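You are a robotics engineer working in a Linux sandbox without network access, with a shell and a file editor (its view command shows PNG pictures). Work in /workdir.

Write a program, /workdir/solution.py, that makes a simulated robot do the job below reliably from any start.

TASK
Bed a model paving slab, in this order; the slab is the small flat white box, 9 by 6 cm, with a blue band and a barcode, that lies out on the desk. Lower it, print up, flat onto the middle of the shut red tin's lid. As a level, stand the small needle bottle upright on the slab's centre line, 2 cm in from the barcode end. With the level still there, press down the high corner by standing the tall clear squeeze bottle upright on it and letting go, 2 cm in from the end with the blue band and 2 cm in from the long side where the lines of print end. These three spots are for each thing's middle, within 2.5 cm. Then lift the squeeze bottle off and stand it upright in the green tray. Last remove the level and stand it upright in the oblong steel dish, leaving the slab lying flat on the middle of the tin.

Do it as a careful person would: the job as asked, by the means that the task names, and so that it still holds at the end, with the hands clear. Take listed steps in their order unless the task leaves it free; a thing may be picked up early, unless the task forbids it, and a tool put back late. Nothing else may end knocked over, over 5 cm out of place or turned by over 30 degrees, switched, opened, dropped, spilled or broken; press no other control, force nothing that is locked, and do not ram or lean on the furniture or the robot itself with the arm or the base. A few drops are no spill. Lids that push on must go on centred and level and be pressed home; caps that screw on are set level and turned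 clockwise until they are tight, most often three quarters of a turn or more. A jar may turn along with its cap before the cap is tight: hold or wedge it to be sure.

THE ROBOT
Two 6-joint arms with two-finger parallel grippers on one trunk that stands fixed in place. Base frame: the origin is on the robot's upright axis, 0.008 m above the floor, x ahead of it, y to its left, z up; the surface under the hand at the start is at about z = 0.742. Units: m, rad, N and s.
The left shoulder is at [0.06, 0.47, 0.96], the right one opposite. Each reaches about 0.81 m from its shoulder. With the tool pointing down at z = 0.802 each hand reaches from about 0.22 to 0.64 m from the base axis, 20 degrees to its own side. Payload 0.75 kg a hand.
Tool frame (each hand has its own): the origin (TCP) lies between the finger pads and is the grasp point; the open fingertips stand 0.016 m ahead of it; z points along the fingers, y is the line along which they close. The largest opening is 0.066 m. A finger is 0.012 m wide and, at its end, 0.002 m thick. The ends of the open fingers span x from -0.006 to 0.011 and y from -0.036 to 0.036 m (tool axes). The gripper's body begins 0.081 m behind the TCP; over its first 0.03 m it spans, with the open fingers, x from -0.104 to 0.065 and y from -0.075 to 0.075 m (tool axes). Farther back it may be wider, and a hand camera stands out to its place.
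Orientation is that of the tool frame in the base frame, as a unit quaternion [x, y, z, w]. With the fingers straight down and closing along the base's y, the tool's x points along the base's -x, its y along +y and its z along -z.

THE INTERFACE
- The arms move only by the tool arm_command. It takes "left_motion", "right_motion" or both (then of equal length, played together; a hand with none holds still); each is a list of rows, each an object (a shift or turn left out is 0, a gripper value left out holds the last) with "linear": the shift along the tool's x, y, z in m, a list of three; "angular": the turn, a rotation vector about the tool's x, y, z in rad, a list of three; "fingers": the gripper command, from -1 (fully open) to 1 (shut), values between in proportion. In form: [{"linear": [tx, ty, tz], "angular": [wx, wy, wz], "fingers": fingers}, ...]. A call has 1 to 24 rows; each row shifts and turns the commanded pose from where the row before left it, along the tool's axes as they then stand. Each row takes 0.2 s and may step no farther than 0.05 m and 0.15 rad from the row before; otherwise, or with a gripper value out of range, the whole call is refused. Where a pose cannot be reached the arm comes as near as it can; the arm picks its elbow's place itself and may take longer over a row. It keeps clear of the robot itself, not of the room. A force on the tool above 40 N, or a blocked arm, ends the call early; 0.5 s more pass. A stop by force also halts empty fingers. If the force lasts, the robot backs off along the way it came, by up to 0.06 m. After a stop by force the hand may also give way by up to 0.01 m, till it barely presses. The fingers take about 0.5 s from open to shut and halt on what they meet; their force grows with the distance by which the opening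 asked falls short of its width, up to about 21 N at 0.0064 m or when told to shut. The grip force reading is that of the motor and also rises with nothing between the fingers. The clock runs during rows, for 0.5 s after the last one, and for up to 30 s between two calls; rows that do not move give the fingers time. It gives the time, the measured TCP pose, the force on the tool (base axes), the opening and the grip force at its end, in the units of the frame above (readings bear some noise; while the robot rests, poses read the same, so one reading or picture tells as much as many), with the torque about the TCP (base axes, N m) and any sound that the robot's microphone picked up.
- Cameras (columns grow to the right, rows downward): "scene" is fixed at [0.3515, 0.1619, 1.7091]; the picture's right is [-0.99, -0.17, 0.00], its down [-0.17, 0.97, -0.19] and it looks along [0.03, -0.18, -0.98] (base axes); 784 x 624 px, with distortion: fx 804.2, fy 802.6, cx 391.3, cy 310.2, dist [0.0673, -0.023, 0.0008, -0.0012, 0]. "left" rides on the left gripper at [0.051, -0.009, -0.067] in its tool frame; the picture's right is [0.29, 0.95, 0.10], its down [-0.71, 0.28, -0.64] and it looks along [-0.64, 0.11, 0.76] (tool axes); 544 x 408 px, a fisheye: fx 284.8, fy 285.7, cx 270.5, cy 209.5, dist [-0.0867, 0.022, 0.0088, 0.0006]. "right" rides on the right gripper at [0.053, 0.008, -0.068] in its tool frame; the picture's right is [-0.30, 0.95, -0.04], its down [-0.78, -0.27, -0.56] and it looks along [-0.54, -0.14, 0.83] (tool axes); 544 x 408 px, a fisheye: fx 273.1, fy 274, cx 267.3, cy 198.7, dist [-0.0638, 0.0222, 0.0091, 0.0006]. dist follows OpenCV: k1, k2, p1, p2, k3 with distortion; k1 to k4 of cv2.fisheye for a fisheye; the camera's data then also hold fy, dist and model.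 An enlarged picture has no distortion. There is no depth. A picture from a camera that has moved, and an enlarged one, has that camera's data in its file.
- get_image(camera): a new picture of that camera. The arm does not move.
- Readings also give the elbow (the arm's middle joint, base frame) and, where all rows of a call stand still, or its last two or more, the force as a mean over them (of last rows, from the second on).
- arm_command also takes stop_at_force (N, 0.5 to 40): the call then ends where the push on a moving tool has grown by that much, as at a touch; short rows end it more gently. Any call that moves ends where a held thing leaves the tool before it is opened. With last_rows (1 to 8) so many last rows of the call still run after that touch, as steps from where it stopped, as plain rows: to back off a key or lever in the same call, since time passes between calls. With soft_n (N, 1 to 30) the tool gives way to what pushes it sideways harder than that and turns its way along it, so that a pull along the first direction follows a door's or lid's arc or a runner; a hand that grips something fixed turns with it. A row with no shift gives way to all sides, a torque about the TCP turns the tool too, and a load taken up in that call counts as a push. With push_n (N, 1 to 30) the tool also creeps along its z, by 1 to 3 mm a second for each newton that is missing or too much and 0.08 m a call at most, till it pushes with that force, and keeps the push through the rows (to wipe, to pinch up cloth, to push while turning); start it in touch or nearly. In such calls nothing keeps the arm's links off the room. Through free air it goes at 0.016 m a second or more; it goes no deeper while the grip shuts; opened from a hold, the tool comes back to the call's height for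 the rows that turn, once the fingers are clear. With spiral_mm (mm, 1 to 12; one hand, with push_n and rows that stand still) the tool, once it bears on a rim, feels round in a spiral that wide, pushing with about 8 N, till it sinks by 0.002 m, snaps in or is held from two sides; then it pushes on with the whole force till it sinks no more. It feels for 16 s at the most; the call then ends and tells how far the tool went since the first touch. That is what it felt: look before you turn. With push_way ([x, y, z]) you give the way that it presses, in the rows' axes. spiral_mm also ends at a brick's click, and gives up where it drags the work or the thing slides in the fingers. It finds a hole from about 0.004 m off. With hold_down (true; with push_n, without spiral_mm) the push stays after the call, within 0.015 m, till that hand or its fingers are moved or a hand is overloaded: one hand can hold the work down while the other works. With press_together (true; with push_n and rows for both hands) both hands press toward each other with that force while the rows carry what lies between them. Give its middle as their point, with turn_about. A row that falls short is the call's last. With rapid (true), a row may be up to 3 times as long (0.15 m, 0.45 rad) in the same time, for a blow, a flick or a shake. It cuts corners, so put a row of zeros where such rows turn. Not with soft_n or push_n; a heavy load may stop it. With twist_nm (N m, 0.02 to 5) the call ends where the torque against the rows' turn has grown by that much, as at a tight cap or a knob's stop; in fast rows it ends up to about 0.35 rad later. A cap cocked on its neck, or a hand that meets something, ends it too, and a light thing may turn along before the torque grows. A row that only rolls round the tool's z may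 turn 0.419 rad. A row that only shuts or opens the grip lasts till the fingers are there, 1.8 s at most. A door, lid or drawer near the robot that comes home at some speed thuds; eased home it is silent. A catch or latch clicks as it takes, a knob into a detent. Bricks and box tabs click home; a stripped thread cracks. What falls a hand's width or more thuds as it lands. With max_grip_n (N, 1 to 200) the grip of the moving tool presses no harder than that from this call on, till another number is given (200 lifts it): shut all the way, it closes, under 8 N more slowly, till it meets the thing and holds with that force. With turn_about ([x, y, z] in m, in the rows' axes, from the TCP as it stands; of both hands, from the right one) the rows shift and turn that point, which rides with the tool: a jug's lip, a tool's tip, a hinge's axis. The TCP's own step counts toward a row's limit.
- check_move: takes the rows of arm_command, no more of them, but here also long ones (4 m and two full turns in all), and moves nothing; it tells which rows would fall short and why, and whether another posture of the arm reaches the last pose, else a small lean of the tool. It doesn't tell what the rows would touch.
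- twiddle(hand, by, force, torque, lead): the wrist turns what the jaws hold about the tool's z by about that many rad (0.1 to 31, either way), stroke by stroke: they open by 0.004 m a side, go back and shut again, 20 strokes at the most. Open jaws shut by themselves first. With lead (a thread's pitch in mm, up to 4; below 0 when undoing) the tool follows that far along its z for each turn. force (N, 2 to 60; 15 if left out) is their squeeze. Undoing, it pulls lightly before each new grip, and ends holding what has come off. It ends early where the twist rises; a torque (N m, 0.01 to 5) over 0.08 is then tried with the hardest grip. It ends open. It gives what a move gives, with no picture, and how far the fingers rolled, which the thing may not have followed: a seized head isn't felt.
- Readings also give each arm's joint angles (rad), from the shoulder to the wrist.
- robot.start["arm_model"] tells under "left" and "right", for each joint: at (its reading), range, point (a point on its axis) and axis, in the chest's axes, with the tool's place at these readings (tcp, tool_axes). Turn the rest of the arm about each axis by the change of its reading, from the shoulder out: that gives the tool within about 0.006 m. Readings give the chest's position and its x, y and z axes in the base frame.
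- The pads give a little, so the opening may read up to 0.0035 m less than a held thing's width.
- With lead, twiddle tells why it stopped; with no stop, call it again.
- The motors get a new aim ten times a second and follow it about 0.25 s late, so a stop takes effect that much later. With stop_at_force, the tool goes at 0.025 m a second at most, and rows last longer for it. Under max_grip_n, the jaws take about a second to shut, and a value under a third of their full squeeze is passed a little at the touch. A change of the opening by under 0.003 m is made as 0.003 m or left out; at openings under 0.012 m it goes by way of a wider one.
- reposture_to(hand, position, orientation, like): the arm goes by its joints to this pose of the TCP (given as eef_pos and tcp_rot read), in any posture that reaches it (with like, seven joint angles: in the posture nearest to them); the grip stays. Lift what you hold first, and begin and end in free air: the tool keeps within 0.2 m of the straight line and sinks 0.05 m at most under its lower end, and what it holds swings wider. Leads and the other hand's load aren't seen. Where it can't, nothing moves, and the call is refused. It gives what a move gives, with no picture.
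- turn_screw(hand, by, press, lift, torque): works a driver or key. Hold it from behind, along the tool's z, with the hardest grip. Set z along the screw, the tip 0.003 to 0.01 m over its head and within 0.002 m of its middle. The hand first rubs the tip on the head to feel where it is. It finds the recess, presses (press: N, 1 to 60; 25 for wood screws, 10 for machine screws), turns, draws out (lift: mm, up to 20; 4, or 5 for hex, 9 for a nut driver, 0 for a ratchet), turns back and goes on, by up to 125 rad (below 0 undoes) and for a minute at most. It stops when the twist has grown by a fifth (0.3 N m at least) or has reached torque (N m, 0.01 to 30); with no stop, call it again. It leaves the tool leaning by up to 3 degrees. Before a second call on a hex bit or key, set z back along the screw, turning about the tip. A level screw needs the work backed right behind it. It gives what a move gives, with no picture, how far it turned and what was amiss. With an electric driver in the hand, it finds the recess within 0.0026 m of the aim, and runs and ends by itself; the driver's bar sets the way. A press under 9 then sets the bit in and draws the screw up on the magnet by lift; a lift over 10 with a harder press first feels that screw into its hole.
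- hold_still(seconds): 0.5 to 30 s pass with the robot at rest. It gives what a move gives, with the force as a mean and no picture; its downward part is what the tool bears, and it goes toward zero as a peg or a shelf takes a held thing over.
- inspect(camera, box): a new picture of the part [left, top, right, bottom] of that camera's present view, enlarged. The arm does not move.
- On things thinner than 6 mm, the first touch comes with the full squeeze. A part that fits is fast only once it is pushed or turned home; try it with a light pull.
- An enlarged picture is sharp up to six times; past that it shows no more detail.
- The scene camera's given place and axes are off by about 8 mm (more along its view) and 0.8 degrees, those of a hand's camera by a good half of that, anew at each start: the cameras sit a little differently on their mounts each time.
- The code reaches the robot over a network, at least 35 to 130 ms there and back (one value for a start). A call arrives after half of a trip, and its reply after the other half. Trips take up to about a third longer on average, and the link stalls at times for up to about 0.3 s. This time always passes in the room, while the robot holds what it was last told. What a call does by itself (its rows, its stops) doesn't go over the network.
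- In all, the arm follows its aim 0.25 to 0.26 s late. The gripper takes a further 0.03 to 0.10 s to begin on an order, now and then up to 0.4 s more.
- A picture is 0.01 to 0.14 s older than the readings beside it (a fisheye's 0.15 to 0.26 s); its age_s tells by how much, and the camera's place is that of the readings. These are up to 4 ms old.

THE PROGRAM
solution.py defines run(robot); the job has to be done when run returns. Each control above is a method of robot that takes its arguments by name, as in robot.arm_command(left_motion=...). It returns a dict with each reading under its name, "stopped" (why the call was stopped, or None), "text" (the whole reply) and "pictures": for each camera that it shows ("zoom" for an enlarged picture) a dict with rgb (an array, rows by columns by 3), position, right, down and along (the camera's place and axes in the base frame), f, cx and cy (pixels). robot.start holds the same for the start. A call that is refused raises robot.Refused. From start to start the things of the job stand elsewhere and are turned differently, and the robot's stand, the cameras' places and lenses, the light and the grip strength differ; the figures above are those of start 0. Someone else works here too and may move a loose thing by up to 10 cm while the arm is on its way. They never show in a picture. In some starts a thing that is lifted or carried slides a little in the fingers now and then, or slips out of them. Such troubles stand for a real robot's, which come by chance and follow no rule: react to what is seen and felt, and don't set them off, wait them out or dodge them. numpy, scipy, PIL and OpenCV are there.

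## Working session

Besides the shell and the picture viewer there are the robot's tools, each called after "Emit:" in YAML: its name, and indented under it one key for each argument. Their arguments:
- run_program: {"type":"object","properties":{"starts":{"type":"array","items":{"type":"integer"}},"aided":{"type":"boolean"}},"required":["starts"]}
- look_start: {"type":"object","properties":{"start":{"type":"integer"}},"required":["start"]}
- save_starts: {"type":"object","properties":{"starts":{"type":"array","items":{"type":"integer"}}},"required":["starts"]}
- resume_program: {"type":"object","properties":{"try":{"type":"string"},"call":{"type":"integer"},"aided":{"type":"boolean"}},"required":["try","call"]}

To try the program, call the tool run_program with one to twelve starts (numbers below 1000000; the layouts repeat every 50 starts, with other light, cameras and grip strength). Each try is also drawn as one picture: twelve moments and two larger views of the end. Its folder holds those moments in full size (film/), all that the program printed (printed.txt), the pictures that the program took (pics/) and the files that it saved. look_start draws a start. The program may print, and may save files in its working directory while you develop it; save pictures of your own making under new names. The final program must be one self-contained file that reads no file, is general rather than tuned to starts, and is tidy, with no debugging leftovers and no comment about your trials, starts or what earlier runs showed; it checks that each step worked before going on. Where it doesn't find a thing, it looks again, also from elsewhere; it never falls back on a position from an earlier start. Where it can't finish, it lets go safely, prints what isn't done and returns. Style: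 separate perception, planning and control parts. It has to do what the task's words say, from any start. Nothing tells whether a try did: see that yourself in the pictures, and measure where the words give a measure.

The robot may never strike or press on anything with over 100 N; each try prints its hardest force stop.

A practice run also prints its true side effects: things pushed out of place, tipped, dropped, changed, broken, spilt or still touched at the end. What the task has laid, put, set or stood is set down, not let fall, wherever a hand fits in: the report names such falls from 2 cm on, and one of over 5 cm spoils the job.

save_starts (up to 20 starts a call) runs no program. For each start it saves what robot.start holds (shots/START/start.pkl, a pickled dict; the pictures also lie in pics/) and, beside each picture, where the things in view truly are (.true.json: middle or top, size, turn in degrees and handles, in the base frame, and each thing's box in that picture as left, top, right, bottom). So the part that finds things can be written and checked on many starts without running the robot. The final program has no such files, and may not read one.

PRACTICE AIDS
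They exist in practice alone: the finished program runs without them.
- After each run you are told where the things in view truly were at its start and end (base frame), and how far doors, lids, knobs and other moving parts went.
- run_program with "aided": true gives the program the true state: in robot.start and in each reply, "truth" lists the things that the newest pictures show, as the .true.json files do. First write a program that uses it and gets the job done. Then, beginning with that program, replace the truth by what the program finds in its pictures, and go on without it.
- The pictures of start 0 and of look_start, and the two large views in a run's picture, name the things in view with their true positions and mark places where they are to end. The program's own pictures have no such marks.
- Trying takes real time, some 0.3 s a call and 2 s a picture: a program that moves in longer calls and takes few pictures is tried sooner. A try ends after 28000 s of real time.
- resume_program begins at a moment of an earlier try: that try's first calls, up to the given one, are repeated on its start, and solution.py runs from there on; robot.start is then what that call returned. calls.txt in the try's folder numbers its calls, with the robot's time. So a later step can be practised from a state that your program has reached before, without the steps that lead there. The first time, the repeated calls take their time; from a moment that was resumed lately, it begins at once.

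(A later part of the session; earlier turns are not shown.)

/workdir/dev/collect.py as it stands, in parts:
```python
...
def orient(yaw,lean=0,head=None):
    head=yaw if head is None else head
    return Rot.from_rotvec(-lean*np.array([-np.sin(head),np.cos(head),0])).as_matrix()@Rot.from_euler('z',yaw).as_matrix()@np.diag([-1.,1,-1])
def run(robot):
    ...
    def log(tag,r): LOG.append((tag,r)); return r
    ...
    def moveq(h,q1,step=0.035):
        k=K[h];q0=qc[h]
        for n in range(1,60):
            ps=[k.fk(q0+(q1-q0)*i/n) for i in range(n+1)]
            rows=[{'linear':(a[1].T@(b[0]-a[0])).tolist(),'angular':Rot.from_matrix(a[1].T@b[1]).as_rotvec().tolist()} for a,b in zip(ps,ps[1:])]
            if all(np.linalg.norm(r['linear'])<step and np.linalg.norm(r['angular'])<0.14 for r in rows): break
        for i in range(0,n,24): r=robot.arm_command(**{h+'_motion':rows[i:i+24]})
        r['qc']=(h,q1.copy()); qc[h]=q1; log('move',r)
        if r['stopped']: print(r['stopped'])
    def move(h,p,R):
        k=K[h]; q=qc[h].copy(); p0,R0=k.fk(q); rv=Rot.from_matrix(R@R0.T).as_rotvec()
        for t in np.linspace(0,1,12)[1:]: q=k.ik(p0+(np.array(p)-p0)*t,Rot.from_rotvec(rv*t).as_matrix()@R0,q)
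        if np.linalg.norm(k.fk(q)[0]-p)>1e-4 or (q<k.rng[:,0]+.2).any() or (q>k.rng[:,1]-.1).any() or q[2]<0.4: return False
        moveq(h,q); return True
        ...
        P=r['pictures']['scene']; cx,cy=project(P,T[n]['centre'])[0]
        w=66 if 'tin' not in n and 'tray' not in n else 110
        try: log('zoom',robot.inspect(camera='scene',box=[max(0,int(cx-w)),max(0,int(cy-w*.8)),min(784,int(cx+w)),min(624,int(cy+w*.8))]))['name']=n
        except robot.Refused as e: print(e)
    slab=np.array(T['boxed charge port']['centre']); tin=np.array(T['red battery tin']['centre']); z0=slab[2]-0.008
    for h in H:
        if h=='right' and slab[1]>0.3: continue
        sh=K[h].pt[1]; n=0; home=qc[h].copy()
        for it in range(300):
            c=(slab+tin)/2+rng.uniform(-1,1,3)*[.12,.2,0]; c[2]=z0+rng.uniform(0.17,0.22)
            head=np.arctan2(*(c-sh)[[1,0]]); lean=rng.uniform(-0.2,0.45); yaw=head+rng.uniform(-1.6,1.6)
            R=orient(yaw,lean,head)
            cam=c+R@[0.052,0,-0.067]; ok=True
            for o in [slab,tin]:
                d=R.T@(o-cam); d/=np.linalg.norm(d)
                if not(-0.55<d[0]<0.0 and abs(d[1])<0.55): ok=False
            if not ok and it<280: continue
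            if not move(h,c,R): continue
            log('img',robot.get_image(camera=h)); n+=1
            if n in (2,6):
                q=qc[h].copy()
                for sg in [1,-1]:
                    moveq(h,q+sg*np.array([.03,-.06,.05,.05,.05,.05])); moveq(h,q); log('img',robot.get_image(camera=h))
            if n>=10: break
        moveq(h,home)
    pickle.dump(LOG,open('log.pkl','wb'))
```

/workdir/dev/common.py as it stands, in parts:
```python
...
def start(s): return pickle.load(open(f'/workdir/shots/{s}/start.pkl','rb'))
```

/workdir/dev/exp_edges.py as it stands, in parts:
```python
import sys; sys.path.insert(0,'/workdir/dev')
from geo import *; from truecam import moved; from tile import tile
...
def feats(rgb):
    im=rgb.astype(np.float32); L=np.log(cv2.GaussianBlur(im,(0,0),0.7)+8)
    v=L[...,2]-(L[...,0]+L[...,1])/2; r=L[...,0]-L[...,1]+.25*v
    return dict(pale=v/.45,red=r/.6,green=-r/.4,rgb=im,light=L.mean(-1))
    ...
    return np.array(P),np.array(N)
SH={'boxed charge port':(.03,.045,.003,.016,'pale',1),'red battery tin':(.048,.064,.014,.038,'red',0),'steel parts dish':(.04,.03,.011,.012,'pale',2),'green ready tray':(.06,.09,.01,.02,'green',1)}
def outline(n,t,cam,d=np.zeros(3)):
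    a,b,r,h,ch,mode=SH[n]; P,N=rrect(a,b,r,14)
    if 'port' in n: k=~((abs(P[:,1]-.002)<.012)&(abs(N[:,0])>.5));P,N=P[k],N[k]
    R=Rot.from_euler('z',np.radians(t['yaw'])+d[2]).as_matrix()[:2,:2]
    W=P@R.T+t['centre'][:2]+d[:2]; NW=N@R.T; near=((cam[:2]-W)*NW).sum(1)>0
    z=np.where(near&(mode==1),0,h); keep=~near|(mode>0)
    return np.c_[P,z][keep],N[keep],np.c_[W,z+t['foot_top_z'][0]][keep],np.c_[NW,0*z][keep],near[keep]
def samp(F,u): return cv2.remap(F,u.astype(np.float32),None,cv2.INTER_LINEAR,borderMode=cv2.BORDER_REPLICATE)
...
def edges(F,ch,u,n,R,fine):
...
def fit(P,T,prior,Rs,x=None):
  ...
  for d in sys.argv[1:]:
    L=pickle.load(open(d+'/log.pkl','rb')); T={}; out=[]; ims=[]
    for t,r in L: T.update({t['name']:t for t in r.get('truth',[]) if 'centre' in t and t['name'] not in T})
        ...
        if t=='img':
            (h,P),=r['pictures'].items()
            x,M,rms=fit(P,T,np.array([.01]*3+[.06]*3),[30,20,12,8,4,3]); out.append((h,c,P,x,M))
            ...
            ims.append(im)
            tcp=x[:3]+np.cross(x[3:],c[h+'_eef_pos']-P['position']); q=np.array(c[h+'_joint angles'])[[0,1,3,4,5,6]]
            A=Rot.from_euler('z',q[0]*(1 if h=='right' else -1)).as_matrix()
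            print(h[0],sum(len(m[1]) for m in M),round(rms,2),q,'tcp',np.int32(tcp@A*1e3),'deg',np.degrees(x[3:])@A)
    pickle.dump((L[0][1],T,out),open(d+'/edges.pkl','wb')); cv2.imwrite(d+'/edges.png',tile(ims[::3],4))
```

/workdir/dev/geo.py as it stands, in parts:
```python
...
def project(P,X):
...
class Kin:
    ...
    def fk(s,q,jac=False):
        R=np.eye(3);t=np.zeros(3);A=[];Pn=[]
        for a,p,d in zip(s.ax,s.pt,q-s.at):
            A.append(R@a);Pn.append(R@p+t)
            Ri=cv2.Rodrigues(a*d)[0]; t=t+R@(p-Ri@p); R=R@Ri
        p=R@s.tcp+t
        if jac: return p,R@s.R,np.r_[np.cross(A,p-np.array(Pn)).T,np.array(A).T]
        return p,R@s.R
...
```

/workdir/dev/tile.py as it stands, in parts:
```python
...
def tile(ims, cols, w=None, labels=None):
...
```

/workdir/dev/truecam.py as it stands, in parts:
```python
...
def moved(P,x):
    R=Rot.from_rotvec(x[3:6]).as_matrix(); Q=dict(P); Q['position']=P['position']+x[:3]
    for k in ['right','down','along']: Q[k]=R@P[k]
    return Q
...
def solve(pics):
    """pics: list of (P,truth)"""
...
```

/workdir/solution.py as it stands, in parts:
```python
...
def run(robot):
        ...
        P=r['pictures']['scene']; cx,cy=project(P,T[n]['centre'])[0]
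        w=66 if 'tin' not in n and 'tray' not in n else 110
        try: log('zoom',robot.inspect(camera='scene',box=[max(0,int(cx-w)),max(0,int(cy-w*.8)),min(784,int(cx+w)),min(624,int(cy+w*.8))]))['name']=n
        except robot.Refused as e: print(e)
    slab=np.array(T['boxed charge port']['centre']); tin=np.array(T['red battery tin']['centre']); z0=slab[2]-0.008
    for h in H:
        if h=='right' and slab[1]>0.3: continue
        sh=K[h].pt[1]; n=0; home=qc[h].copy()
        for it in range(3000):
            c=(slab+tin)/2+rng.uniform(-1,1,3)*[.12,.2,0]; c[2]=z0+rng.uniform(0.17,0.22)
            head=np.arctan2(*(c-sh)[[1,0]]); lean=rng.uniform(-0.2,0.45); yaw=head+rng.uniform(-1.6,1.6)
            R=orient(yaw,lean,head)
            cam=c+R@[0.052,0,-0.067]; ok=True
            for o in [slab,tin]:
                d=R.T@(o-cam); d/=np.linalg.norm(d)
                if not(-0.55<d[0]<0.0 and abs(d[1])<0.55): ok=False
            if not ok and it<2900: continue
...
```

```bash
cd /workdir && cat > dev/exp_ba.py <<'E'
import sys; sys.path.insert(0,'/workdir/dev')
from exp_edges import *
np.set_printoptions(precision=1,suppress=True,linewidth=200)
names=list(SH)
for d in sys.argv[1:]:
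    S,T,out=pickle.load(open(d+'/edges.pkl','rb')); L=pickle.load(open(d+'/log.pkl','rb'))
    xs=out[0][3]; obs=[(0,out[0][2],out[0][4],.6)]
    for t,r in L:
        if t=='zoom':
            P=r['pictures']['zoom']; x,M,rms=fit(moved(P,xs),T,np.array([.01]*3+[.01]*3),[20,10,4]); obs.append((0,P,M,1.2))
    hands=out[1:]; obs+=[(i+1,o[2],o[4],.5) for i,o in enumerate(hands)]; n=len(out)
    def one(xc,g,P,M,sg):
        Q=moved(P,xc); R=[]
        for nme,X,e,nn,Lo,NL,near in M:
            k=names.index(nme); dd=g[6*k:6*k+6]; t=T[nme]
            W=(Lo[:,:2]+NL*dd[3:5])@Rot.from_euler('z',np.radians(t['yaw'])+dd[2]).as_matrix()[:2,:2].T+t['centre'][:2]+dd[:2]
            R.append(((project(Q,np.c_[W,Lo[:,2]+(Lo[:,2]>0)*dd[5]+t['foot_top_z'][0]])-e)*nn).sum(1)/sg)
        return np.concatenate(R) if R else np.zeros(0)
    x=np.r_[np.concatenate([o[3] for o in out]),np.zeros(24)]
    pr=np.r_[[.01]*3+[.02]*3,([.02]*3+[.1]*3)*(n-1),[5e-4,5e-4,.005,1e-3,1e-3,1e-3]*4]
    for it in range(8):
        H=np.diag(1/pr**2); b=-x/pr**2; Hs={}
        for i,P,M,sg in obs:
            idx=np.r_[6*i:6*i+6,6*n:6*n+24]; f=lambda y:one(y[:6],y[6:],P,M,sg); r=f(x[idx])
            if not len(r): continue
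            J=np.array([(f(x[idx]+1e-6*e)-r)/1e-6 for e in np.eye(30)]).T; w=1/(1+(r/1.5)**2)
            h=J.T@(J*w[:,None]); H[np.ix_(idx,idx)]+=h; b[idx]-=J.T@(w*r); Hs[i]=h[:6,:6]
        x+=np.linalg.solve(H,b)
    print(d,'scene',x[:3]*1e3,np.degrees(x[3:6]),'shape',*[x[6*n+6*k+3:6*n+6*k+6]*1e3 for k in range(4)])
    # joint history
    hist=[];Q={h:[np.array(S[h+'_joint angles'])[[0,1,3,4,5,6]]] for h in ['left','right']}
    for t,r in L:
        if t=='move':
            for h in Q: Q[h].append(np.array(r[h+'_joint angles'])[[0,1,3,4,5,6]])
        if t=='img' and 'scene' not in r['pictures']: hist.append(np.array(Q[list(r['pictures'])[0]]))
    pickle.dump((S,T,x[:6],[(o[0],o[1],o[2],x[6*i+6:6*i+12],Hs[i+1],hist[i]) for i,o in enumerate(hands)]),open(d+'/ba.pkl','wb'))
E
cat > dev/exp_kin.py <<'E'
import sys; sys.path.insert(0,'/workdir/dev')
from geo import *; import pickle
np.set_printoptions(precision=1,suppress=True,linewidth=200)
def sk(v): return np.cross(np.eye(3),v)
sets=[]
for d in sys.argv[1:]:
    S,T,xs,D=pickle.load(open(d+'/ba.pkl','rb'))
    for h in ['left','right']:
        K=Kin(S['arm_model'][h],np.array(S['chest position'])); rows=[]
        for hh,c,P,x,H,Q in D:
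            if hh!=h: continue
            p,R,J=K.fk(Q[-1],True); Tm=np.eye(6); Tm[:3,3:]=-sk(P['position']-p); Jc=Tm@J
            play=np.zeros(6)
            for dq in np.diff(Q,axis=0): play=np.clip(play-dq/0.006,-1,1)
            E=np.zeros((6,6));E[:3,:3]=R;E[3:,3:]=R
            B=np.eye(6);B[:3,3:]=-sk(P['position']-K.pt[0])
            com=np.eye(6);com[:3,3:]=-sk(R@[-0.015,0,-0.11]); tau=-(com@J)[2]
            rows.append(dict(y=x,C=np.linalg.inv(H),off=Jc,play=Jc*play,eye=E,base=B,sag=Jc*tau/0.3,gplay=Jc*np.tanh(tau/0.01),noise=Jc,q=Q[-1],Tm=Tm,pl=play,tau=tau))
        if rows: sets.append((d[-7:]+h,rows))
keys=['off','play','eye','base','sag','gplay']
def nll(ls,show=False):
    s=np.exp(ls).reshape(-1,6); tot=0
    for nm,rows in sets:
        A=np.vstack([np.hstack([r[k] for k in keys]) for r in rows]); y=np.concatenate([r['y'] for r in rows]); pv=s[:-1].ravel()**2
        C=(A*pv)@A.T
        for i,r in enumerate(rows): C[6*i:6*i+6,6*i:6*i+6]+=r['C']*4+(r['noise']*s[-1]**2)@r['noise'].T
        a=np.linalg.solve(C,y); tot+=y@a+np.linalg.slogdet(C)[1]
        if show:
            th=(pv*(A.T@a)); print(nm,round(y@a/len(y),1),*[k+str(np.int32(np.round(v*1e3))) for k,v in zip(keys,th.reshape(-1,6)) if k!='base'])
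            res=np.array([np.linalg.solve(r['Tm'],e) for r,e in zip(rows,(y-A@th).reshape(-1,6))]); print('    rms',res.std(0)*1e3)
    return tot
from scipy.optimize import minimize
r=minimize(nll,np.log(np.full(6*7,.004)),method='L-BFGS-B',bounds=[(-9,-2)]*42,options=dict(maxiter=60))
for k,v in zip(keys+['noise'],np.exp(r.x).reshape(-1,6)): print(k,v*1e3)
nll(r.x,True)
E
export OMP_NUM_THREADS=1; python3 dev/exp_ba.py runs/005_start{0,1,7,13};  python3 dev/exp_kin.py runs/005_start{0,1,7,13}
```

```text
runs/005_start0 scene [14.2 -1.6  9.3] [0.5 1.1 0.2] shape [-0.3 -0.6  0.3] [1.  1.  0.1] [-0.3  0.2 -0.5] [-2.1 -3.   1.9]
runs/005_start1 scene [  6.4 -10.5  15.1] [-0.4 -0.2 -0.3] shape [-0.8 -1.2  0.4] [ 1.9  1.5 -3. ] [-0.6 -0.2  0.3] [-0.5 -0.4 -2.5]
runs/005_start7 scene [ 14.9 -14.7  -7.2] [ 0.5 -0.1 -0.3] shape [-0.4 -0.5 -0.8] [0.5 0.5 1. ] [-0.1 -0.1 -2.4] [-1.4 -2.1  0.3]
runs/005_start13 scene [-7.8 -4.4 12.3] [-0.1 -0.3  0.7] shape [-0.6 -0.6  0.7] [0.5 0.6 0.1] [-0.3  0.1 -1.1] [-1.8 -0.9  0.1]
off [ 7.5  0.3  0.2 37.3 24.9 21.2]
play [ 6.2  8.3  9.2  1.2  6.8 15.5]
eye [ 3.2  2.   5.1  0.4  5.5 30.3]
base [3.4 3.  0.1 0.2 0.8 7.5]
sag [4.  2.3 0.1 3.8 3.3 4. ]
gplay [ 4.   0.3  0.2  0.1  0.1 16.3]
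noise [3.8 3.5 4.7 3.  6.1 9.7]
_start0left 0.6 off[  6   0   0 -54  25  -9] play[2 2 3 1 3 4] eye[ 1 -2 -1  0 -1 41] sag[0 2 0 0 0 0] gplay[ 0  0  0  0  0 -3]
    rms [1.  0.9 1.4 5.2 3.1 3.4]
_start0right 0.9 off[  2   0   0 -20  18   7] play[ 6  6  6  0  4 11] eye[ -4   3   8   0  -7 -22] sag[0 1 0 0 0 0] gplay[ 0  0  0  0  0 -7]
    rms [1.8 1.5 1.  4.3 5.4 5.9]
_start1left 1.9 off[  1   0   0  19 -13 -14] play[ 4  3  3  0  2 12] eye[-5  1  6  0 -7 26] sag[ 0 -1  0  0  0  0] gplay[ 0  0  0  0  0 -5]
    rms [ 1.6  5.1  1.7  9.5  6.4 12.5]
_start1right 0.4 off[  5   0   0  -3 -35  14] play[2 4 6 0 3 3] eye[ 1  1  6  0 -1 24] sag[ 0 -2  0  0  0  0] gplay[ 0  0  0  0  0 -5]
    rms [1.1 1.3 1.  3.1 3.5 4.2]
_start7left 1.5 off[  6   0   0 -41   4  -6] play[ 9  9 11  1  7 23] eye[ 1  2 -2  0  0 -9] sag[0 0 0 0 0 0] gplay[  0   0   0   0   0 -23]
    rms [ 3.   2.2  1.7  5.6  7.  13.5]
_start7right 2.6 off[ -7   0   0  50 -43  15] play[10 16 16  1 13 27] eye[-4  0 -5  0 -8 20] sag[0 3 0 0 0 0] gplay[ 0  0  0  0  0 -2]
    rms [ 4.2  2.7  3.1 15.5 14.7 14.2]
start13left 0.7 off[ -4   0   0  41   2 -23] play[4 8 9 1 5 6] eye[-3  2  0  0  3 24] sag[ 0 -1  0  0  0  0] gplay[0 0 0 0 0 8]
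    rms [1.9 1.2 1.3 3.5 5.7 5.3]
```

```bash
cd /workdir && python3 - <<'E'
s=open('dev/collect.py').read()
s=s.replace("range(300)","range(3000)").replace("it<280","it<2900")
s=s.replace("        r['qc']=","        r0=r; r=robot.hold_still(seconds=0.5); r['before']=r0[h+'_joint angles']\n        r['qc']=")
s=s.replace("""        moveq(h,home)
""","""        for name,zz in [('needle cap',0.11),('nozzle cap',0.145),('boxed charge port',0.10)]:
            if name not in T: continue
            o=np.array(T[name]['centre']); o[2]=z0+0.2; head=np.arctan2(*(o-sh)[[1,0]])
            for yaw,back,lean in [(head,0,0),(head,.07,0.3),(head+1.3,.06,0),(head-1.3,.06,0)]:
                c=o-back*np.array([np.cos(yaw),np.sin(yaw),0]); R=orient(yaw,lean,head)
                if not move(h,c,R): continue
                if move(h,[c[0],c[1],z0+zz],R):
                    r=log('img',robot.get_image(camera=h)); r['name']=name
                    if 'cap' in name:
                        u=project(r['pictures'][h],[o[0],o[1],z0+zz/2.6])[0]
                        try: log('hzoom',robot.inspect(camera=h,box=[max(0,int(u[0]-80)),max(0,int(u[1]-80)),int(u[0]+80),int(u[1]+80)]))['name']=name
                        except robot.Refused as e: print(e)
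                    move(h,c,R)
        moveq(h,home)
""").replace("n>=10","n>=8")
open('dev/collect.py','w').write(s)
E
cat dev/geo.py dev/collect.py > solution.py
```

```text
(no output)
```

Emit:
run_program:
  starts: [0,3,7,8]
  aided: true

```text
start 0: the program ran to its end; ended at 236 s after 206 calls; force stops 0; side effects: none; picture: runs/006_start0/film.png
truly, at the start (base frame, m): boxed charge port middle [0.39, -0.031, 0.75], turned 106.0 degrees; red battery tin middle [0.375, 0.095, 0.76], turned 129.0 degrees; needle bottle middle [0.447, -0.158, 0.766], turned 86.0 degrees; squeeze bottle middle [0.385, 0.229, 0.785], turned -57.0 degrees; green ready tray top [0.626, 0.246, 0.743], turned 89.0 degrees; steel parts dish top [0.38, -0.151, 0.743], turned 103.0 degrees; nozzle cap middle [0.385, 0.229, 0.837], turned -57.0 degrees; needle cap middle [0.455, -0.134, 0.801], turned 86.0 degrees; steel parts dish middle [0.38, -0.151, 0.748], turned 103.0 degrees; battery tin lid middle [0.376, 0.097, 0.779], turned to -0.0 degrees (shut 0.0, open 100.0); black flex cable middle [0.608, -0.1, 0.758], turned 101.0 degrees; small parts bag middle [0.611, -0.098, 0.757], its own corners [[0.632, -0.14, 0.756], [0.638, -0.061, 0.756], [0.59, -0.057, 0.756], [0.584, -0.136, 0.756]], 100% lying open; green ready tray middle [0.626, 0.246, 0.752], turned 89.0 degrees; large box lid middle [0.659, -0.298, 0.817], turned to 103.9 degrees (shut 0.0, open 104.0); black desk speaker middle [0.61, 0.071, 0.772], turned 119.0 degrees; tablet screen middle [0.659, -0.12, 0.754], turned 89.0 degrees
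truly, at the end (base frame, m): boxed charge port middle [0.39, -0.031, 0.75], turned 106.0 degrees; red battery tin middle [0.375, 0.095, 0.76], turned 129.0 degrees; needle bottle middle [0.447, -0.158, 0.766], turned 86.0 degrees; squeeze bottle middle [0.385, 0.229, 0.785], turned -57.0 degrees; green ready tray top [0.626, 0.246, 0.743], turned 89.0 degrees; steel parts dish top [0.38, -0.151, 0.743], turned 103.0 degrees
truly, parts that move: battery tin lid turns from 0 (shut) to 100 (open) degrees: -0 at the start, -0 to -0 on the way, -0 at the end; large box lid turns from 0 (shut) to 104 (open) degrees: 103.9 at the start, 103.9 to 103.9 on the way, 103.9 at the end; small box lid turns from 0 (shut) to 104 (open) degrees: 103.9 at the start, 103.9 to 103.9 on the way, 103.9 at the end

start 3: the program ran to its end; ended at 251 s after 227 calls; force stops 0; side effects: none; picture: runs/006_start3/film.png
truly, at the start (base frame, m): boxed charge port middle [0.347, 0.002, 0.766], turned 96.0 degrees; red battery tin middle [0.392, 0.135, 0.776], turned -157.0 degrees; needle bottle middle [0.46, -0.134, 0.782], turned 83.0 degrees; squeeze bottle middle [0.389, 0.25, 0.801], turned -53.0 degrees; green ready tray top [0.581, 0.294, 0.759], turned 108.0 degrees; steel parts dish top [0.352, -0.111, 0.759], turned 108.0 degrees; nozzle cap middle [0.389, 0.25, 0.853], turned -53.0 degrees; battery tin lid middle [0.391, 0.137, 0.795], turned to -0.0 degrees (shut 0.0, open 100.0); needle cap middle [0.469, -0.111, 0.817], turned 83.0 degrees; steel parts dish middle [0.352, -0.111, 0.764], turned 108.0 degrees; black desk speaker middle [0.604, 0.138, 0.791], turned 111.0 degrees; green ready tray middle [0.581, 0.294, 0.768], turned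 108.0 degrees; black flex cable middle [0.592, -0.04, 0.774], turned 102.0 degrees; small parts bag middle [0.595, -0.039, 0.773], its own corners [[0.617, -0.08, 0.773], [0.621, -0.001, 0.773], [0.573, 0.002, 0.773], [0.569, -0.078, 0.773]], 100% lying open; large box lid middle [0.647, -0.238, 0.833], turned to 103.9 degrees (shut 0.0, open 104.0); tablet screen middle [0.643, -0.059, 0.77], turned 90.0 degrees
truly, at the end (base frame, m): boxed charge port middle [0.347, 0.002, 0.766], turned 96.0 degrees; red battery tin middle [0.392, 0.135, 0.776], turned -157.0 degrees; needle bottle middle [0.46, -0.134, 0.782], turned 83.0 degrees; squeeze bottle middle [0.389, 0.25, 0.801], turned -53.0 degrees; green ready tray top [0.581, 0.294, 0.759], turned 108.0 degrees; steel parts dish top [0.352, -0.111, 0.759], turned 108.0 degrees; screen warming plate cord middle [0.502, 0.745, 0.773]; nozzle cap middle [0.389, 0.25, 0.853], turned -53.0 degrees
truly, parts that move: battery tin lid turns from 0 (shut) to 100 (open) degrees: -0 at the start, -0 to -0 on the way, -0 at the end; large box lid turns from 0 (shut) to 104 (open) degrees: 103.9 at the start, 103.9 to 103.9 on the way, 103.9 at the end; small box lid turns from 0 (shut) to 104 (open) degrees: 103.9 at the start, 103.9 to 103.9 on the way, 103.9 at the end

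start 7: the program ran to its end; ended at 203 s after 195 calls; force stops 0; side effects: none; picture: runs/006_start7/film.png
truly, at the start (base frame, m): boxed charge port middle [0.482, -0.141, 0.756], turned 94.0 degrees; red battery tin middle [0.445, 0.09, 0.766], turned -82.0 degrees; needle bottle middle [0.441, -0.288, 0.772], turned 91.0 degrees; squeeze bottle middle [0.403, 0.204, 0.791], turned -88.0 degrees; green ready tray top [0.6, 0.234, 0.75], turned 94.0 degrees; steel parts dish top [0.383, -0.184, 0.749], turned 84.0 degrees; nozzle cap middle [0.403, 0.204, 0.843], turned -88.0 degrees; needle cap middle [0.446, -0.264, 0.807], turned 91.0 degrees; battery tin lid middle [0.443, 0.089, 0.785], turned to -0.0 degrees (shut 0.0, open 100.0); steel parts dish middle [0.383, -0.184, 0.754], turned 84.0 degrees; black desk speaker middle [0.624, 0.066, 0.805], turned 133.0 degrees; large box lid middle [0.689, -0.3, 0.824], turned to 103.9 degrees (shut 0.0, open 104.0); black flex cable middle [0.626, -0.105, 0.764], turned 105.0 degrees; small parts bag middle [0.629, -0.103, 0.763], its own corners [[0.652, -0.143, 0.763], [0.654, -0.064, 0.763], [0.606, -0.063, 0.763], [0.604, -0.143, 0.763]], 100% lying open
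truly, at the end (base frame, m): boxed charge port middle [0.482, -0.141, 0.756], turned 94.0 degrees; red battery tin middle [0.445, 0.09, 0.766], turned -82.0 degrees; needle bottle middle [0.441, -0.288, 0.772], turned 91.0 degrees; squeeze bottle middle [0.403, 0.204, 0.791], turned -88.0 degrees; green ready tray top [0.6, 0.234, 0.75], turned 94.0 degrees; steel parts dish top [0.383, -0.184, 0.749], turned 84.0 degrees
truly, parts that move: battery tin lid turns from 0 (shut) to 100 (open) degrees: -0 at the start, -0 to -0 on the way, -0 at the end; large box lid turns from 0 (shut) to 104 (open) degrees: 103.9 at the start, 103.9 to 103.9 on the way, 103.9 at the end; small box lid turns from 0 (shut) to 104 (open) degrees: 103.9 at the start, 103.9 to 103.9 on the way, 103.9 at the end

start 8: the program ran to its end; ended at 231 s after 204 calls; force stops 0; side effects: none; picture: runs/006_start8/film.png
truly, at the start (base frame, m): boxed charge port middle [0.363, -0.126, 0.758], turned 92.0 degrees; red battery tin middle [0.382, 0.013, 0.768], turned 54.0 degrees; needle bottle middle [0.423, -0.291, 0.774], turned 82.0 degrees; squeeze bottle middle [0.451, 0.237, 0.793], turned 17.0 degrees; green ready tray top [0.635, 0.146, 0.752], turned 101.0 degrees; steel parts dish top [0.355, -0.216, 0.751], turned 92.0 degrees; battery tin lid middle [0.384, 0.011, 0.787], turned to -0.0 degrees (shut 0.0, open 100.0); nozzle cap middle [0.451, 0.237, 0.846], turned 17.0 degrees; needle cap middle [0.432, -0.268, 0.809], turned 82.0 degrees; steel parts dish middle [0.355, -0.216, 0.756], turned 92.0 degrees; black desk speaker middle [0.636, -0.017, 0.781], turned 84.0 degrees; green ready tray middle [0.635, 0.146, 0.76], turned 101.0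 degrees; black flex cable middle [0.605, -0.185, 0.766], turned 96.0 degrees; small parts bag middle [0.608, -0.184, 0.765], its own corners [[0.625, -0.228, 0.765], [0.639, -0.149, 0.765], [0.591, -0.14, 0.765], [0.577, -0.219, 0.765]], 100% lying open
truly, at the end (base frame, m): boxed charge port middle [0.363, -0.126, 0.758], turned 92.0 degrees; red battery tin middle [0.382, 0.013, 0.768], turned 54.0 degrees; needle bottle middle [0.423, -0.291, 0.774], turned 82.0 degrees; squeeze bottle middle [0.451, 0.237, 0.793], turned 17.0 degrees; green ready tray top [0.635, 0.146, 0.752], turned 101.0 degrees; steel parts dish top [0.355, -0.216, 0.751], turned 92.0 degrees; sealed box of camera glasses middle [0.558, -0.555, 0.772], turned 84.0 degrees
truly, parts that move: battery tin lid turns from 0 (shut) to 100 (open) degrees: -0 at the start, -0 to -0 on the way, -0 at the end; large box lid turns from 0 (shut) to 104 (open) degrees: 103.9 at the start, 103.9 to 103.9 on the way, 103.9 at the end; small box lid turns from 0 (shut) to 104 (open) degrees: 103.9 at the start, 103.9 to 103.9 on the way, 103.9 at the end
```

```bash
cd /workdir && export OMP_NUM_THREADS=1; sed -i 's/(.048,.064,.014,.038/(.049,.065,.014,.038/' dev/exp_edges.py; python3 dev/exp_edges.py runs/006_start* > /tmp/a; python3 dev/exp_ba.py runs/006_start*;  python3 dev/exp_kin.py runs/006_start*; python3 - <<'E'
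import sys; sys.path.insert(0,'dev')
from geo import *; from tile import tile; import pickle
ims=[]
for s in [0,7]:
    L=pickle.load(open(f'runs/006_start{s}/log.pkl','rb'))
    ims+=[r['pictures']['zoom']['rgb'][...,::-1] for t,r in L if t=='hzoom']
    print(np.abs([np.array(r['before'])-r[r['qc'][0]+'_joint angles'] for t,r in L if t=='move']).mean(0))
cv2.imwrite('view/a.png',tile(ims[:12],6,320))
E
```

```text
runs/006_start0 scene [13.1 -2.9 10.9] [0.6 1.1 0.3] shape [-0.3 -0.4  0.1] [-0.   0.1  0.1] [-0.2  0.2 -0.5] [-2.1 -2.6  1.4]
runs/006_start3 scene [-0.5 -7.4  2.8] [ 0.9  1.1 -0.1] shape [-0.1 -0.2 -0. ] [-0.2  0.2 -0.3] [-0.   0.1 -0.5] [-1.3 -0.9 -0.8]
runs/006_start7 scene [ 16.1 -17.1  -7.9] [ 0.7  0.  -0.3] shape [-0.5 -0.4 -0.4] [-0.1  0.  -0. ] [-0.2 -0.1 -1.6] [-1.3 -2.   0.1]
runs/006_start8 scene [-2.2 -4.5 -1. ] [-0.2 -1.   0.4] shape [-0.4 -0.2  0.1] [-0.1  0.1 -0.2] [-0.   0.  -0.6] [-1.4 -1.   0.3]
off [17.3 15.9 17.8 17.8 17.8 17.4]
play [0.9 0.9 0.9 0.9 0.9 0.9]
eye [10.1  0.9 17.8 17.4 17.5 17.8]
base [17.8  0.9 17.8 16.7 16.9 17.7]
sag [ 4.   1.1 16.9  4.3 11.2  4. ]
gplay [ 4.  15.3 17.4 17.2 17.8  8.7]
noise [ 0.9 17.6 17.8 17.8 17.8 17.7]
_start0left 9.5 off[ 18  13   9 -26 -15  -2] play[0 0 0 0 0 0] eye[  8  -2  37 -62  -7  38] sag[ 0  0 -6  0  6  0] gplay[  0  12   9 -32  46  -3]
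    rms [ 3.4  6.6 14.6 46.1 28.2 12.6]
_start0right 0.3 off[  5   0   1 -22   6   0] play[0 0 0 0 0 0] eye[ -4   0  10   4  -7 -10] sag[0 0 0 0 0 0] gplay[ 0  0  1 -5  2  1]
    rms [ 1.7  1.4  1.1  5.8 10.6  6.6]
_start3left 0.5 off[  5 -24   4 -23 -15 -40] play[0 0 0 0 0 0] eye[-9  2 12 -5 -2  5] sag[0 0 3 0 1 0] gplay[  0 -22   4   0   7   0]
    rms [ 1.9  1.2  2.4  5.6 10.3  6.8]
_start3right 0.3 off[-2  3  3 16 -3 24] play[0 0 0 0 0 0] eye[ 1  2 -2  8 -7 -8] sag[0 0 2 0 0 0] gplay[ 0  3  3 -2  4  1]
    rms [1.4 1.3 1.9 5.7 4.9 2.9]
_start7left 0.3 off[  9  -5   5 -39  -3 -12] play[0 0 0 0 0 0] eye[  0   2   2   6  -3 -19] sag[0 0 5 0 0 0] gplay[ 0 -4  5 -4  2  0]
    rms [0.7 1.3 0.8 3.2 5.1 3. ]
_start7right 0.7 off[ -8  -3  -4  23 -35  17] play[0 0 0 0 0 0] eye[-4  0  0 -4 -7 23] sag[ 0  0 -7  0  1  0] gplay[ 0 -3 -4 -2  3  0]
    rms [ 3.5  1.3  1.9  9.  16.1  7.2]
_start8left 1.7 off[  3  -8  -3 -15  -7  17] play[0 0 0 0 0 0] eye[ 0 -1  2 -8 11 -8] sag[ 0  0 -2  0  0  0] gplay[ 0 -7 -3 -8 -6  0]
    rms [ 5.6  2.6  4.8 15.1 11.2 14.1]
_start8right 1.9 off[  1   6  10  11 -10 -25] play[0 0 0 0 0 0] eye[ 3 -3  8 -7  6 26] sag[ 0  0  4  0 -1  0] gplay[  0   5  10 -12   6   1]
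    rms [ 5.   2.2  1.5  8.4 24.7 12. ]
[0.00057333 0.00129333 0.         0.00264    0.00057333 0.00273333
 0.00164   ]
[0.00055556 0.00159722 0.         0.00241667 0.00069444 0.00268056
 0.0015    ]
```

View /workdir/view/a.png

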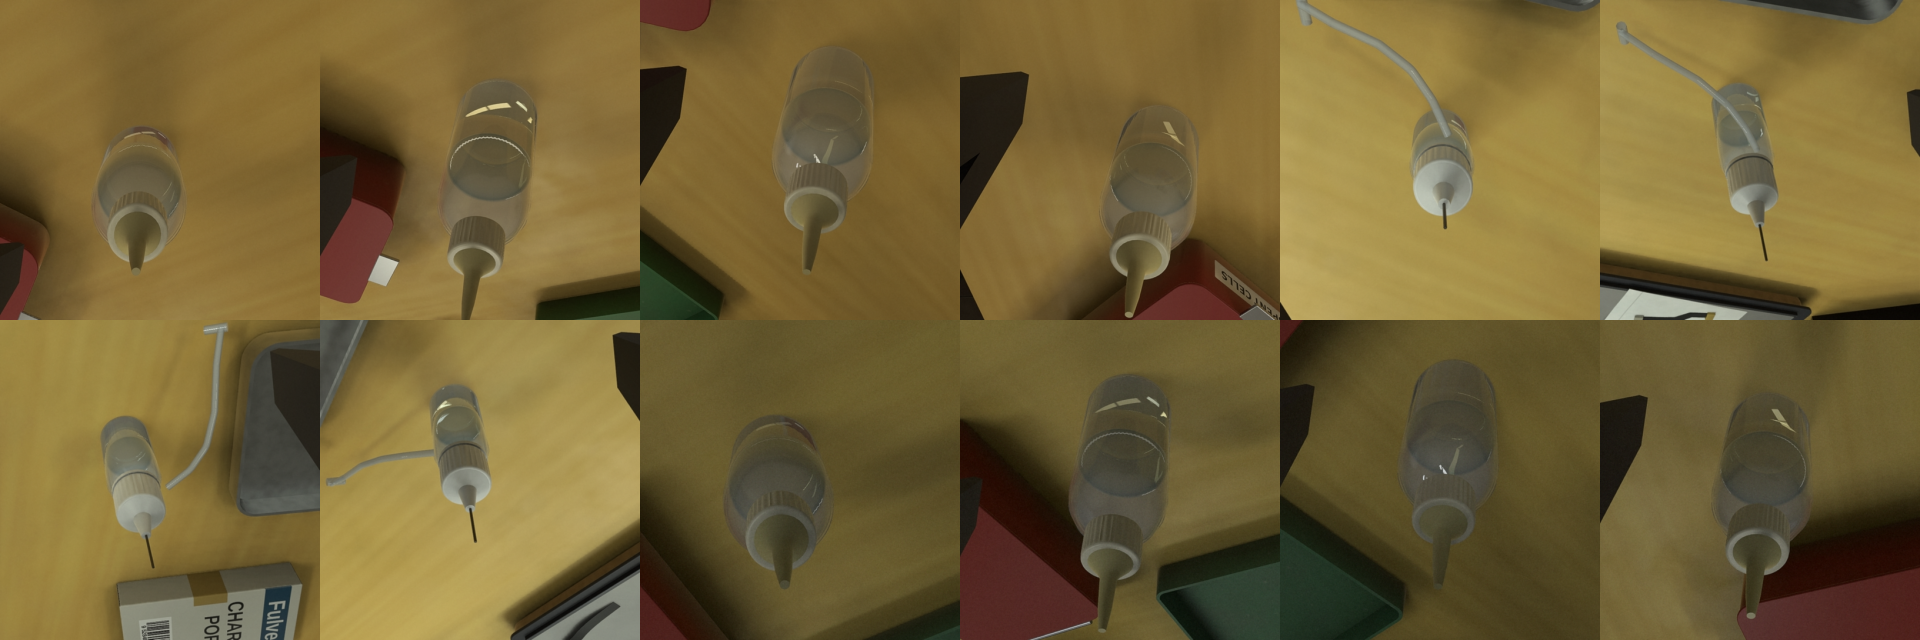

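```bash
cd /workdir && export OMP_NUM_THREADS=1; python3 - <<'E'
s=open('dev/exp_kin.py').read()
s=s.replace("            if hh!=h: continue\n","            if hh!=h or len(rows)>=12: continue\n")
s=s.replace("tot+=y@a+np.linalg.slogdet(C)[1]","tot+=(y@a+np.linalg.slogdet(C)[1])/50")
open('dev/exp_kin.py','w').write(s)
E
python3 dev/exp_kin.py runs/006_start*; grep -A22 start7 /tmp/a | sed -n 3,14p
```

```text
off [ 9.1  0.1  2.9 33.4 29.7 25.1]
play [0.1 0.1 0.1 0.1 0.1 0.1]
eye [ 4.   3.   5.4  3.   4.3 17.3]
base [6.3 1.4 1.3 3.3 3.9 9. ]
sag [4.  0.7 0.1 0.4 2.1 3.8]
gplay [4.  0.1 2.9 0.1 1.1 1.3]
noise [0.1 0.1 0.1 0.4 0.3 0.2]
_start0left 0.9 off[ 10   0   1 -50  25 -25] play[0 0 0 0 0 0] eye[ 1 -4 -1  0  0 19] sag[0 0 0 0 0 0] gplay[ 0  0  1  0 -1 -1]
    rms [0.6 0.9 0.8 3.2 3.1 2.2]
_start0right 1.1 off[  2   0  -1 -25  28  -6] play[0 0 0 0 0 0] eye[-6  3  9 -3 -8 -9] sag[ 0 -1  0  0  0  0] gplay[ 0  0 -1  0  0  1]
    rms [0.8 0.6 0.8 3.3 4.3 1.8]
_start3left 1.8 off[  2   0   3 -14 -29 -41] play[0 0 0 0 0 0] eye[-8  3  9 -5 -1 16] sag[ 0  0  0  0 -1  0] gplay[ 0  0  3  0  1 -1]
    rms [ 2.1  1.3  1.5  3.8 11.1  5.3]
_start3right 1.1 off[-3  0 -2  8 16 17] play[0 0 0 0 0 0] eye[ 0  4 -6  4 -6  3] sag[0 0 0 0 0 0] gplay[ 0  0 -2  0  0 -1]
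    rms [1.1 0.5 1.1 2.9 3.2 1.1]
_start7left 0.5 off[  8   0   1 -47   6  -1] play[0 0 0 0 0 0] eye[ 1  3 -1  3 -2 -6] sag[0 0 0 0 0 0] gplay[0 0 1 0 0 0]
    rms [0.6 0.7 0.3 2.  2.9 1.1]
_start7right 1.7 off[-10   0   1  41 -46  21] play[0 0 0 0 0 0] eye[-5  1 -3 -2 -3 10] sag[ 0  0  0  0 -1  0] gplay[0 0 1 0 0 0]
    rms [ 3.3  1.7  1.4  9.7 14.   3.9]
_start8left 0.8 off[  1   0  -1   2 -30  11] play[0 0 0 0 0 0] eye[ 1 -1  2 -1 -3 -4] sag[ 0 -1  0  0  0  0] gplay[ 0  0 -1  0  0 -1]
    rms [0.7 0.8 0.6 2.6 3.3 2.2]
_start8right 0.7 off[ -6   0   2  39  37 -16] play[0 0 0 0 0 0] eye[-1 -2  4 -2 -2 -6] sag[0 0 0 0 0 0] gplay[0 0 2 0 0 0]
    rms [1.3 0.6 0.4 2.6 5.1 1.3]
l 170 0.26 [ 0.7  0.6  1.   0.   1.4 -0.1] tcp [-2  3  1] deg [ 2.4 -0.2 -0.7]
l 97 0.29 [0.9 0.7 0.9 0.  1.3 1. ] tcp [0 1 1] deg [ 2.2  0.6 -0.4]
l 98 0.25 [0.9 0.7 0.9 0.  1.3 1. ] tcp [0 1 1] deg [ 2.2  0.5 -0.4]
l 93 0.27 [0.9 0.7 0.9 0.  1.3 1. ] tcp [-1  0  1] deg [ 2.5  0.3 -0.5]
l 126 0.2 [0.8 0.6 1.1 0.  1.3 0.3] tcp [-2  2  1] deg [ 2.5 -0.3 -1.1]
l 105 0.18 [0.9 0.5 1.3 0.  0.9 1.3] tcp [-2 -2  0] deg [ 2.6  0.1 -1.2]
l 163 0.26 [0.9 0.4 1.4 0.  0.9 0.5] tcp [-2  0  0] deg [ 2.4 -0.2 -1.3]
l 164 0.23 [0.9 0.4 1.5 0.  0.9 0.5] tcp [-2  0  0] deg [ 2.4 -0.2 -1.3]
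l 148 0.22 [1.  0.4 1.5 0.  1.  0.5] tcp [-2  1  0] deg [ 2.5 -0.2 -1.2]
l 150 0.22 [ 0.9  0.4  1.5 -0.   0.9  0.5] tcp [-2  1  0] deg [ 2.4 -0.2 -1.2]
l 112 0.24 [0.8 0.8 0.6 0.  1.6 1.2] tcp [-4  0  0] deg [ 2.7 -0.3 -0.3]
l 118 0.21 [0.7 0.6 1.1 0.  1.3 0.3] tcp [-2  2  1] deg [ 2.5 -0.2 -0.9]
```

```bash
cd /workdir && export OMP_NUM_THREADS=1; cat > /tmp/t.py <<'E'
import sys
src=open('/workdir/dev/exp_kin.py').read().split("from scipy.optimize")[0].replace("len(rows)>=12","False")
exec(src)
s=np.array([[9,3,3,33,30,25],[.01]*6,[4,4,5,4,4,4],[4,4,2,3,3,6],[.01]*6,[.01]*6,[1,1,1,2,2,2]])*1e-3
for nm,rows in sets:
    if not any(k in nm for k in ['7right','3left','8right']): continue
    r12=rows[:12]
    A=np.vstack([np.hstack([r[k] for k in keys]) for r in r12]); y=np.concatenate([r['y'] for r in r12]); pv=s[:-1].ravel()**2
    C=(A*pv)@A.T
    for i,r in enumerate(r12): C[6*i:6*i+6,6*i:6*i+6]+=r['C']*4+(r['noise']*s[-1]**2)@r['noise'].T
    th=pv*(A.T@np.linalg.solve(C,y)); print(nm)
    for r in rows:
        e=np.linalg.solve(r['Tm'],r['y']-np.hstack([r[k] for k in keys])@th); sd=np.sqrt(np.diag(r['C'])[3:]).max()*1e3
        if sd<6: print(r['q'],np.int32(np.round(e*1e3)),round(sd,1))
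E
python3 /tmp/t.py runs/006_start*
```

```text
_start3left
[ 0.9  0.3  1.5  0.   1.3 -0.3] [-1  0 -1 -3 -3  1] 2.1
[0.8 0.5 1.1 0.  1.6 0.6] [ 0  0  0 -2 -4  1] 2.9
[0.8 0.6 1.1 0.  1.6 0.6] [ 0  0  0 -2  0  0] 2.5
[ 0.8  0.6  1.  -0.   1.6  0.6] [ 0  0  0 -1 -2 -1] 3.2
[ 0.9  0.2  1.8 -0.   0.8  0.6] [0 0 0 0 0 0] 2.4
[0.9 0.2 1.8 0.  0.8 0.6] [0 0 0 0 1 0] 2.4
[ 0.9  0.2  1.8 -0.   0.8  0.5] [ 0  0  0 -1  0 -1] 2.2
[ 0.7  0.   2.   0.   0.8 -0.7] [-1  0 -1  0  0  2] 1.7
[ 1.   0.7  0.9 -0.   1.7  0.7] [ 2 -1  0  6  6  2] 3.1
[0.6 0.2 1.8 0.  1.1 0. ] [-1 -2  1 12  3  5] 4.8
[ 0.6 -0.1  2.3  0.   0.7  0. ] [ 0 -2  1  6  5  6] 3.2
[0.7 0.2 1.8 0.  1.1 1.4] [ 3 -3 -1 13  5  9] 4.0
[ 0.4  0.2  1.8  0.   1.1 -1.5] [ -6  -2  -3  -4 -14  13] 1.6
[ 1.   0.4  1.7 -0.   0.7 -0. ] [-1 -1  0  5 -5  9] 3.9
[ 1.1  0.7  1.1 -0.   1.3  1.4] [ 1 -1  0  3  2  2] 1.8
[ 0.9  0.7  1.1 -0.   1.3 -1.4] [ 0  0 -1  2  3  4] 2.5
_start7right
[0.8 0.5 1.1 0.  1.3 0.3] [ 1 -1  0  4  2  1] 1.7
[ 0.9  0.6  1.1 -0.   1.3  0.6] [-1  0  0 -2 -1  0] 2.0
[ 0.9  0.6  1.1 -0.   1.4  0.6] [-1  0  0 -3 -2  0] 2.0
[ 0.9  0.7  1.1 -0.   1.3  0.6] [-1  1  0 -4 -2  0] 1.9
[ 0.7  0.7  0.8  0.   1.6 -0.4] [ 2 -1 -3  8  9 -3] 3.9
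[ 0.8  0.4  1.4 -0.   1.1  0.2] [ 2 -1 -1  7  3  1] 1.7
[ 0.8  0.2  1.7 -0.   1.  -0. ] [ 1  0 -1  3  0  3] 2.2
[ 0.9  0.3  1.6 -0.   1.1  1.2] [ 0 -1 -1 -1  2  0] 1.8
[ 0.9  0.2  1.7 -0.   0.9  1. ] [0 0 0 1 0 0] 2.0
[ 0.5  0.1  2.2  0.   0.5 -0. ] [ 2  1 -6  9 -5  4] 3.5
[ 0.4  0.4  1.7  0.   1.  -1.4] [ 1  2 -5  2  2  8] 1.9
[ 0.6  0.7  1.2  0.   1.2 -1.4] [-1  1 -4  8  2  1] 1.8
[0.8 0.7 1.2 0.  1.2 1.4] [ -9   0  -5 -18 -54  24] 4.3
_start8right
[0.8 0.5 1.3 0.  1.3 0.9] [ 2  0  0 -1  9  1] 5.4
[ 0.7  0.3  1.7 -0.   0.8 -0.5] [ 0  0 -1  1 -1  0] 2.3
[ 0.7  0.3  1.7  0.   0.8 -0.5] [ 0  0  0  0 -1  0] 2.4
[ 0.7  0.3  1.7  0.   0.8 -0.5] [ 0  0 -1  2  1  0] 2.4
[ 0.9  0.3  1.7 -0.   1.  -1.3] [ 0 -1  0 -1  2  1] 2.1
[ 1.1  0.3  1.5 -0.   1.3  1.4] [ -4  -1  -1   3 -13   3] 5.5
[ 0.6  0.4  1.3  0.   1.3 -0.5] [0 0 0 2 1 1] 2.6
[ 0.6  0.4  1.3  0.   1.3 -0.5] [0 0 0 2 1 0] 2.6
[ 0.6  0.4  1.3  0.   1.3 -0.5] [0 0 0 1 1 1] 2.8
[0.9 0.5 1.3 0.  1.2 1.1] [ 0  0 -1 -2 -5 -1] 2.5
[0.9 0.6 1.  0.  1.6 0.7] [ 0  2  0 -6 -3 -2] 2.0
[ 0.5  0.4  1.7  0.   1.  -0. ] [  0   0   3 -10   0  -5] 4.9
[0.5 0.  2.3 0.  0.5 0. ] [ 2 -1  1  1 10 10] 3.8
[ 0.4  0.3  1.8  0.   1.  -1.4] [-1  0  0 -2 -1 -3] 1.9
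[0.8 0.5 1.6 0.  1.1 0. ] [ 1 -1  0  0  1 -1] 2.4
[ 0.9  0.2  2.1 -0.   0.5  0. ] [ 1  0 -1  3  2 -1] 1.3
[ 0.7  0.4  1.6  0.   1.  -1.4] [-1  1  0 -4 -7  0] 3.1
[1.  0.5 1.6 0.  1.  1.4] [ -24   -5    1   43 -121   58] 4.8
```

```bash
cd /workdir && export OMP_NUM_THREADS=1; cat > dev/exp_finger.py <<'E'
import sys; sys.path.insert(0,'/workdir/dev')
from exp_edges import *; from common import *
np.set_printoptions(precision=2,suppress=True,linewidth=200)
def toolcam(S,h,P=None):
    P=dict(P or S['pictures'][h]); R=Rot.from_quat(S[h+'_tcp_rot']).as_matrix()
    P['position']=R.T@(P['position']-S[h+'_eef_pos'])
    for k in ['right','down','along']: P[k]=R.T@P[k]
    return P
def model(g,side):
    xa,xb,th,ox,oy,ix,iy=g; y=.033; z=.016
    t=np.linspace(.002,.022,12)[:,None]
    o=np.array([xa,y+th,z])+t*[ox,oy,-1]; i=np.array([xb,y,z])+t*[ix,iy,-1]; e=np.linspace([xa-.002,y,z],[xb+.002,y,z],6)
    X=np.r_[o,e,i]; Tn=np.r_[[[-ox,-oy,1]]*12,[[-1,0,0]]*6,[[ix,iy,-1]]*12]
    return X*[1,side,1],Tn*[1,side,1]*side
def un(P,X,Tn):
    u=project(P,X); t=project(P,X+1e-4*Tn)-u; n=np.c_[-t[:,1],t[:,0]]; return u,n/np.linalg.norm(n,axis=1)[:,None]
if __name__=='__main__':
  C=[toolcam(start(s),h) for s in range(40) for h in ['left','right']]
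  print(np.mean([c['position'] for c in C],0)*1e3,np.std([c['position'] for c in C],0)*1e3,np.mean([c['along'] for c in C],0),np.std([c['along'] for c in C],0),np.percentile([c['f'] for c in C],[0,100]),np.percentile([c['along'][0] for c in C],[0,100]))
  g=np.array([.0085,-.0035,.002,.2,.3,-.2,0]); 
  for rnd in range(3):
    D=[];ims=[]
    for P in C:
        L=feats(P['rgb'])['light']; M=[]; im=np.uint8((P['rgb'][...,::-1]/255.)**.5*255)
        for side in (1,-1):
            u,n=un(P,*model(g,side)); sh=np.stack(np.meshgrid(*[np.arange(-45,46,1.5)]*2),-1).reshape(-1,1,2)
            sc=np.clip(samp(L,u+3*n+sh)-samp(L,u-3*n+sh),-.6,.6).mean(1); u=u+sh[sc.argmax()]
            s=np.arange(-7,7.01,.25); f=samp(np.exp(L),u[:,None]+s[None,:,None]*n[:,None]); gr=gaussian_filter1d(f,3,axis=1,order=1); k=gr.argmax(1)
            e=u+s[k][:,None]*n; ok=(f[:,-1]>2*f[:,0])|(gr.max(1)>4)
            if sc.max()>.5: M.append((side,e,n,ok))
            for p in e[ok]: cv2.circle(im,tuple(np.int32(p*8)),6,(255,0,255),-1,cv2.LINE_AA,3)
        if len(M)==2: D.append((P,M)); ims.append(im)
    def res(x):
        out=[]
        for (P,M),d in zip(D,x[7:].reshape(-1,3)):
            out.append(d/.0045)
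            for side,e,n,ok in M: out.append((((project(P,model(x[:7],side)[0]-d)-e)*n).sum(1)/1.5)[ok])
        return np.concatenate(out)
    r=least_squares(res,np.r_[g,np.zeros(3*len(D))],loss='soft_l1',x_scale='jac',max_nfev=15); g=r.x[:7]; d=r.x[7:].reshape(-1,3)
    print(len(D),g[:3]*1e3,g[3:],'shift',d.mean(0)*1e3,d.std(0)*1e3,np.median(abs(r.fun))*1.5)
  cv2.imwrite('view/a.png',tile(ims[:3],3))
E
python3 dev/exp_finger.py
```

```text
[ 50.6   -0.8  -68.53] [ 3.24 14.1   1.6 ] [-0.57  0.01  0.8 ] [0.04 0.16 0.03] [269.1 322.2] [-0.65 -0.5 ]
50 [ 8.41 -1.74  2.05] [ 0.22  0.36 -0.23  0.04] shift [-0.55  0.59  2.32] [3.9  2.93 4.16] 0.33900249349614486
53 [ 8.54 -1.18  2.44] [ 0.22  0.38 -0.26  0.06] shift [-0.35  0.72  2.09] [3.93 3.07 3.89] 0.39063338326856156
54 [ 8.68 -0.87  2.87] [ 0.22  0.39 -0.31  0.07] shift [-0.29  0.75  2.22] [4.25 2.85 4.34] 0.25119167415011506
```

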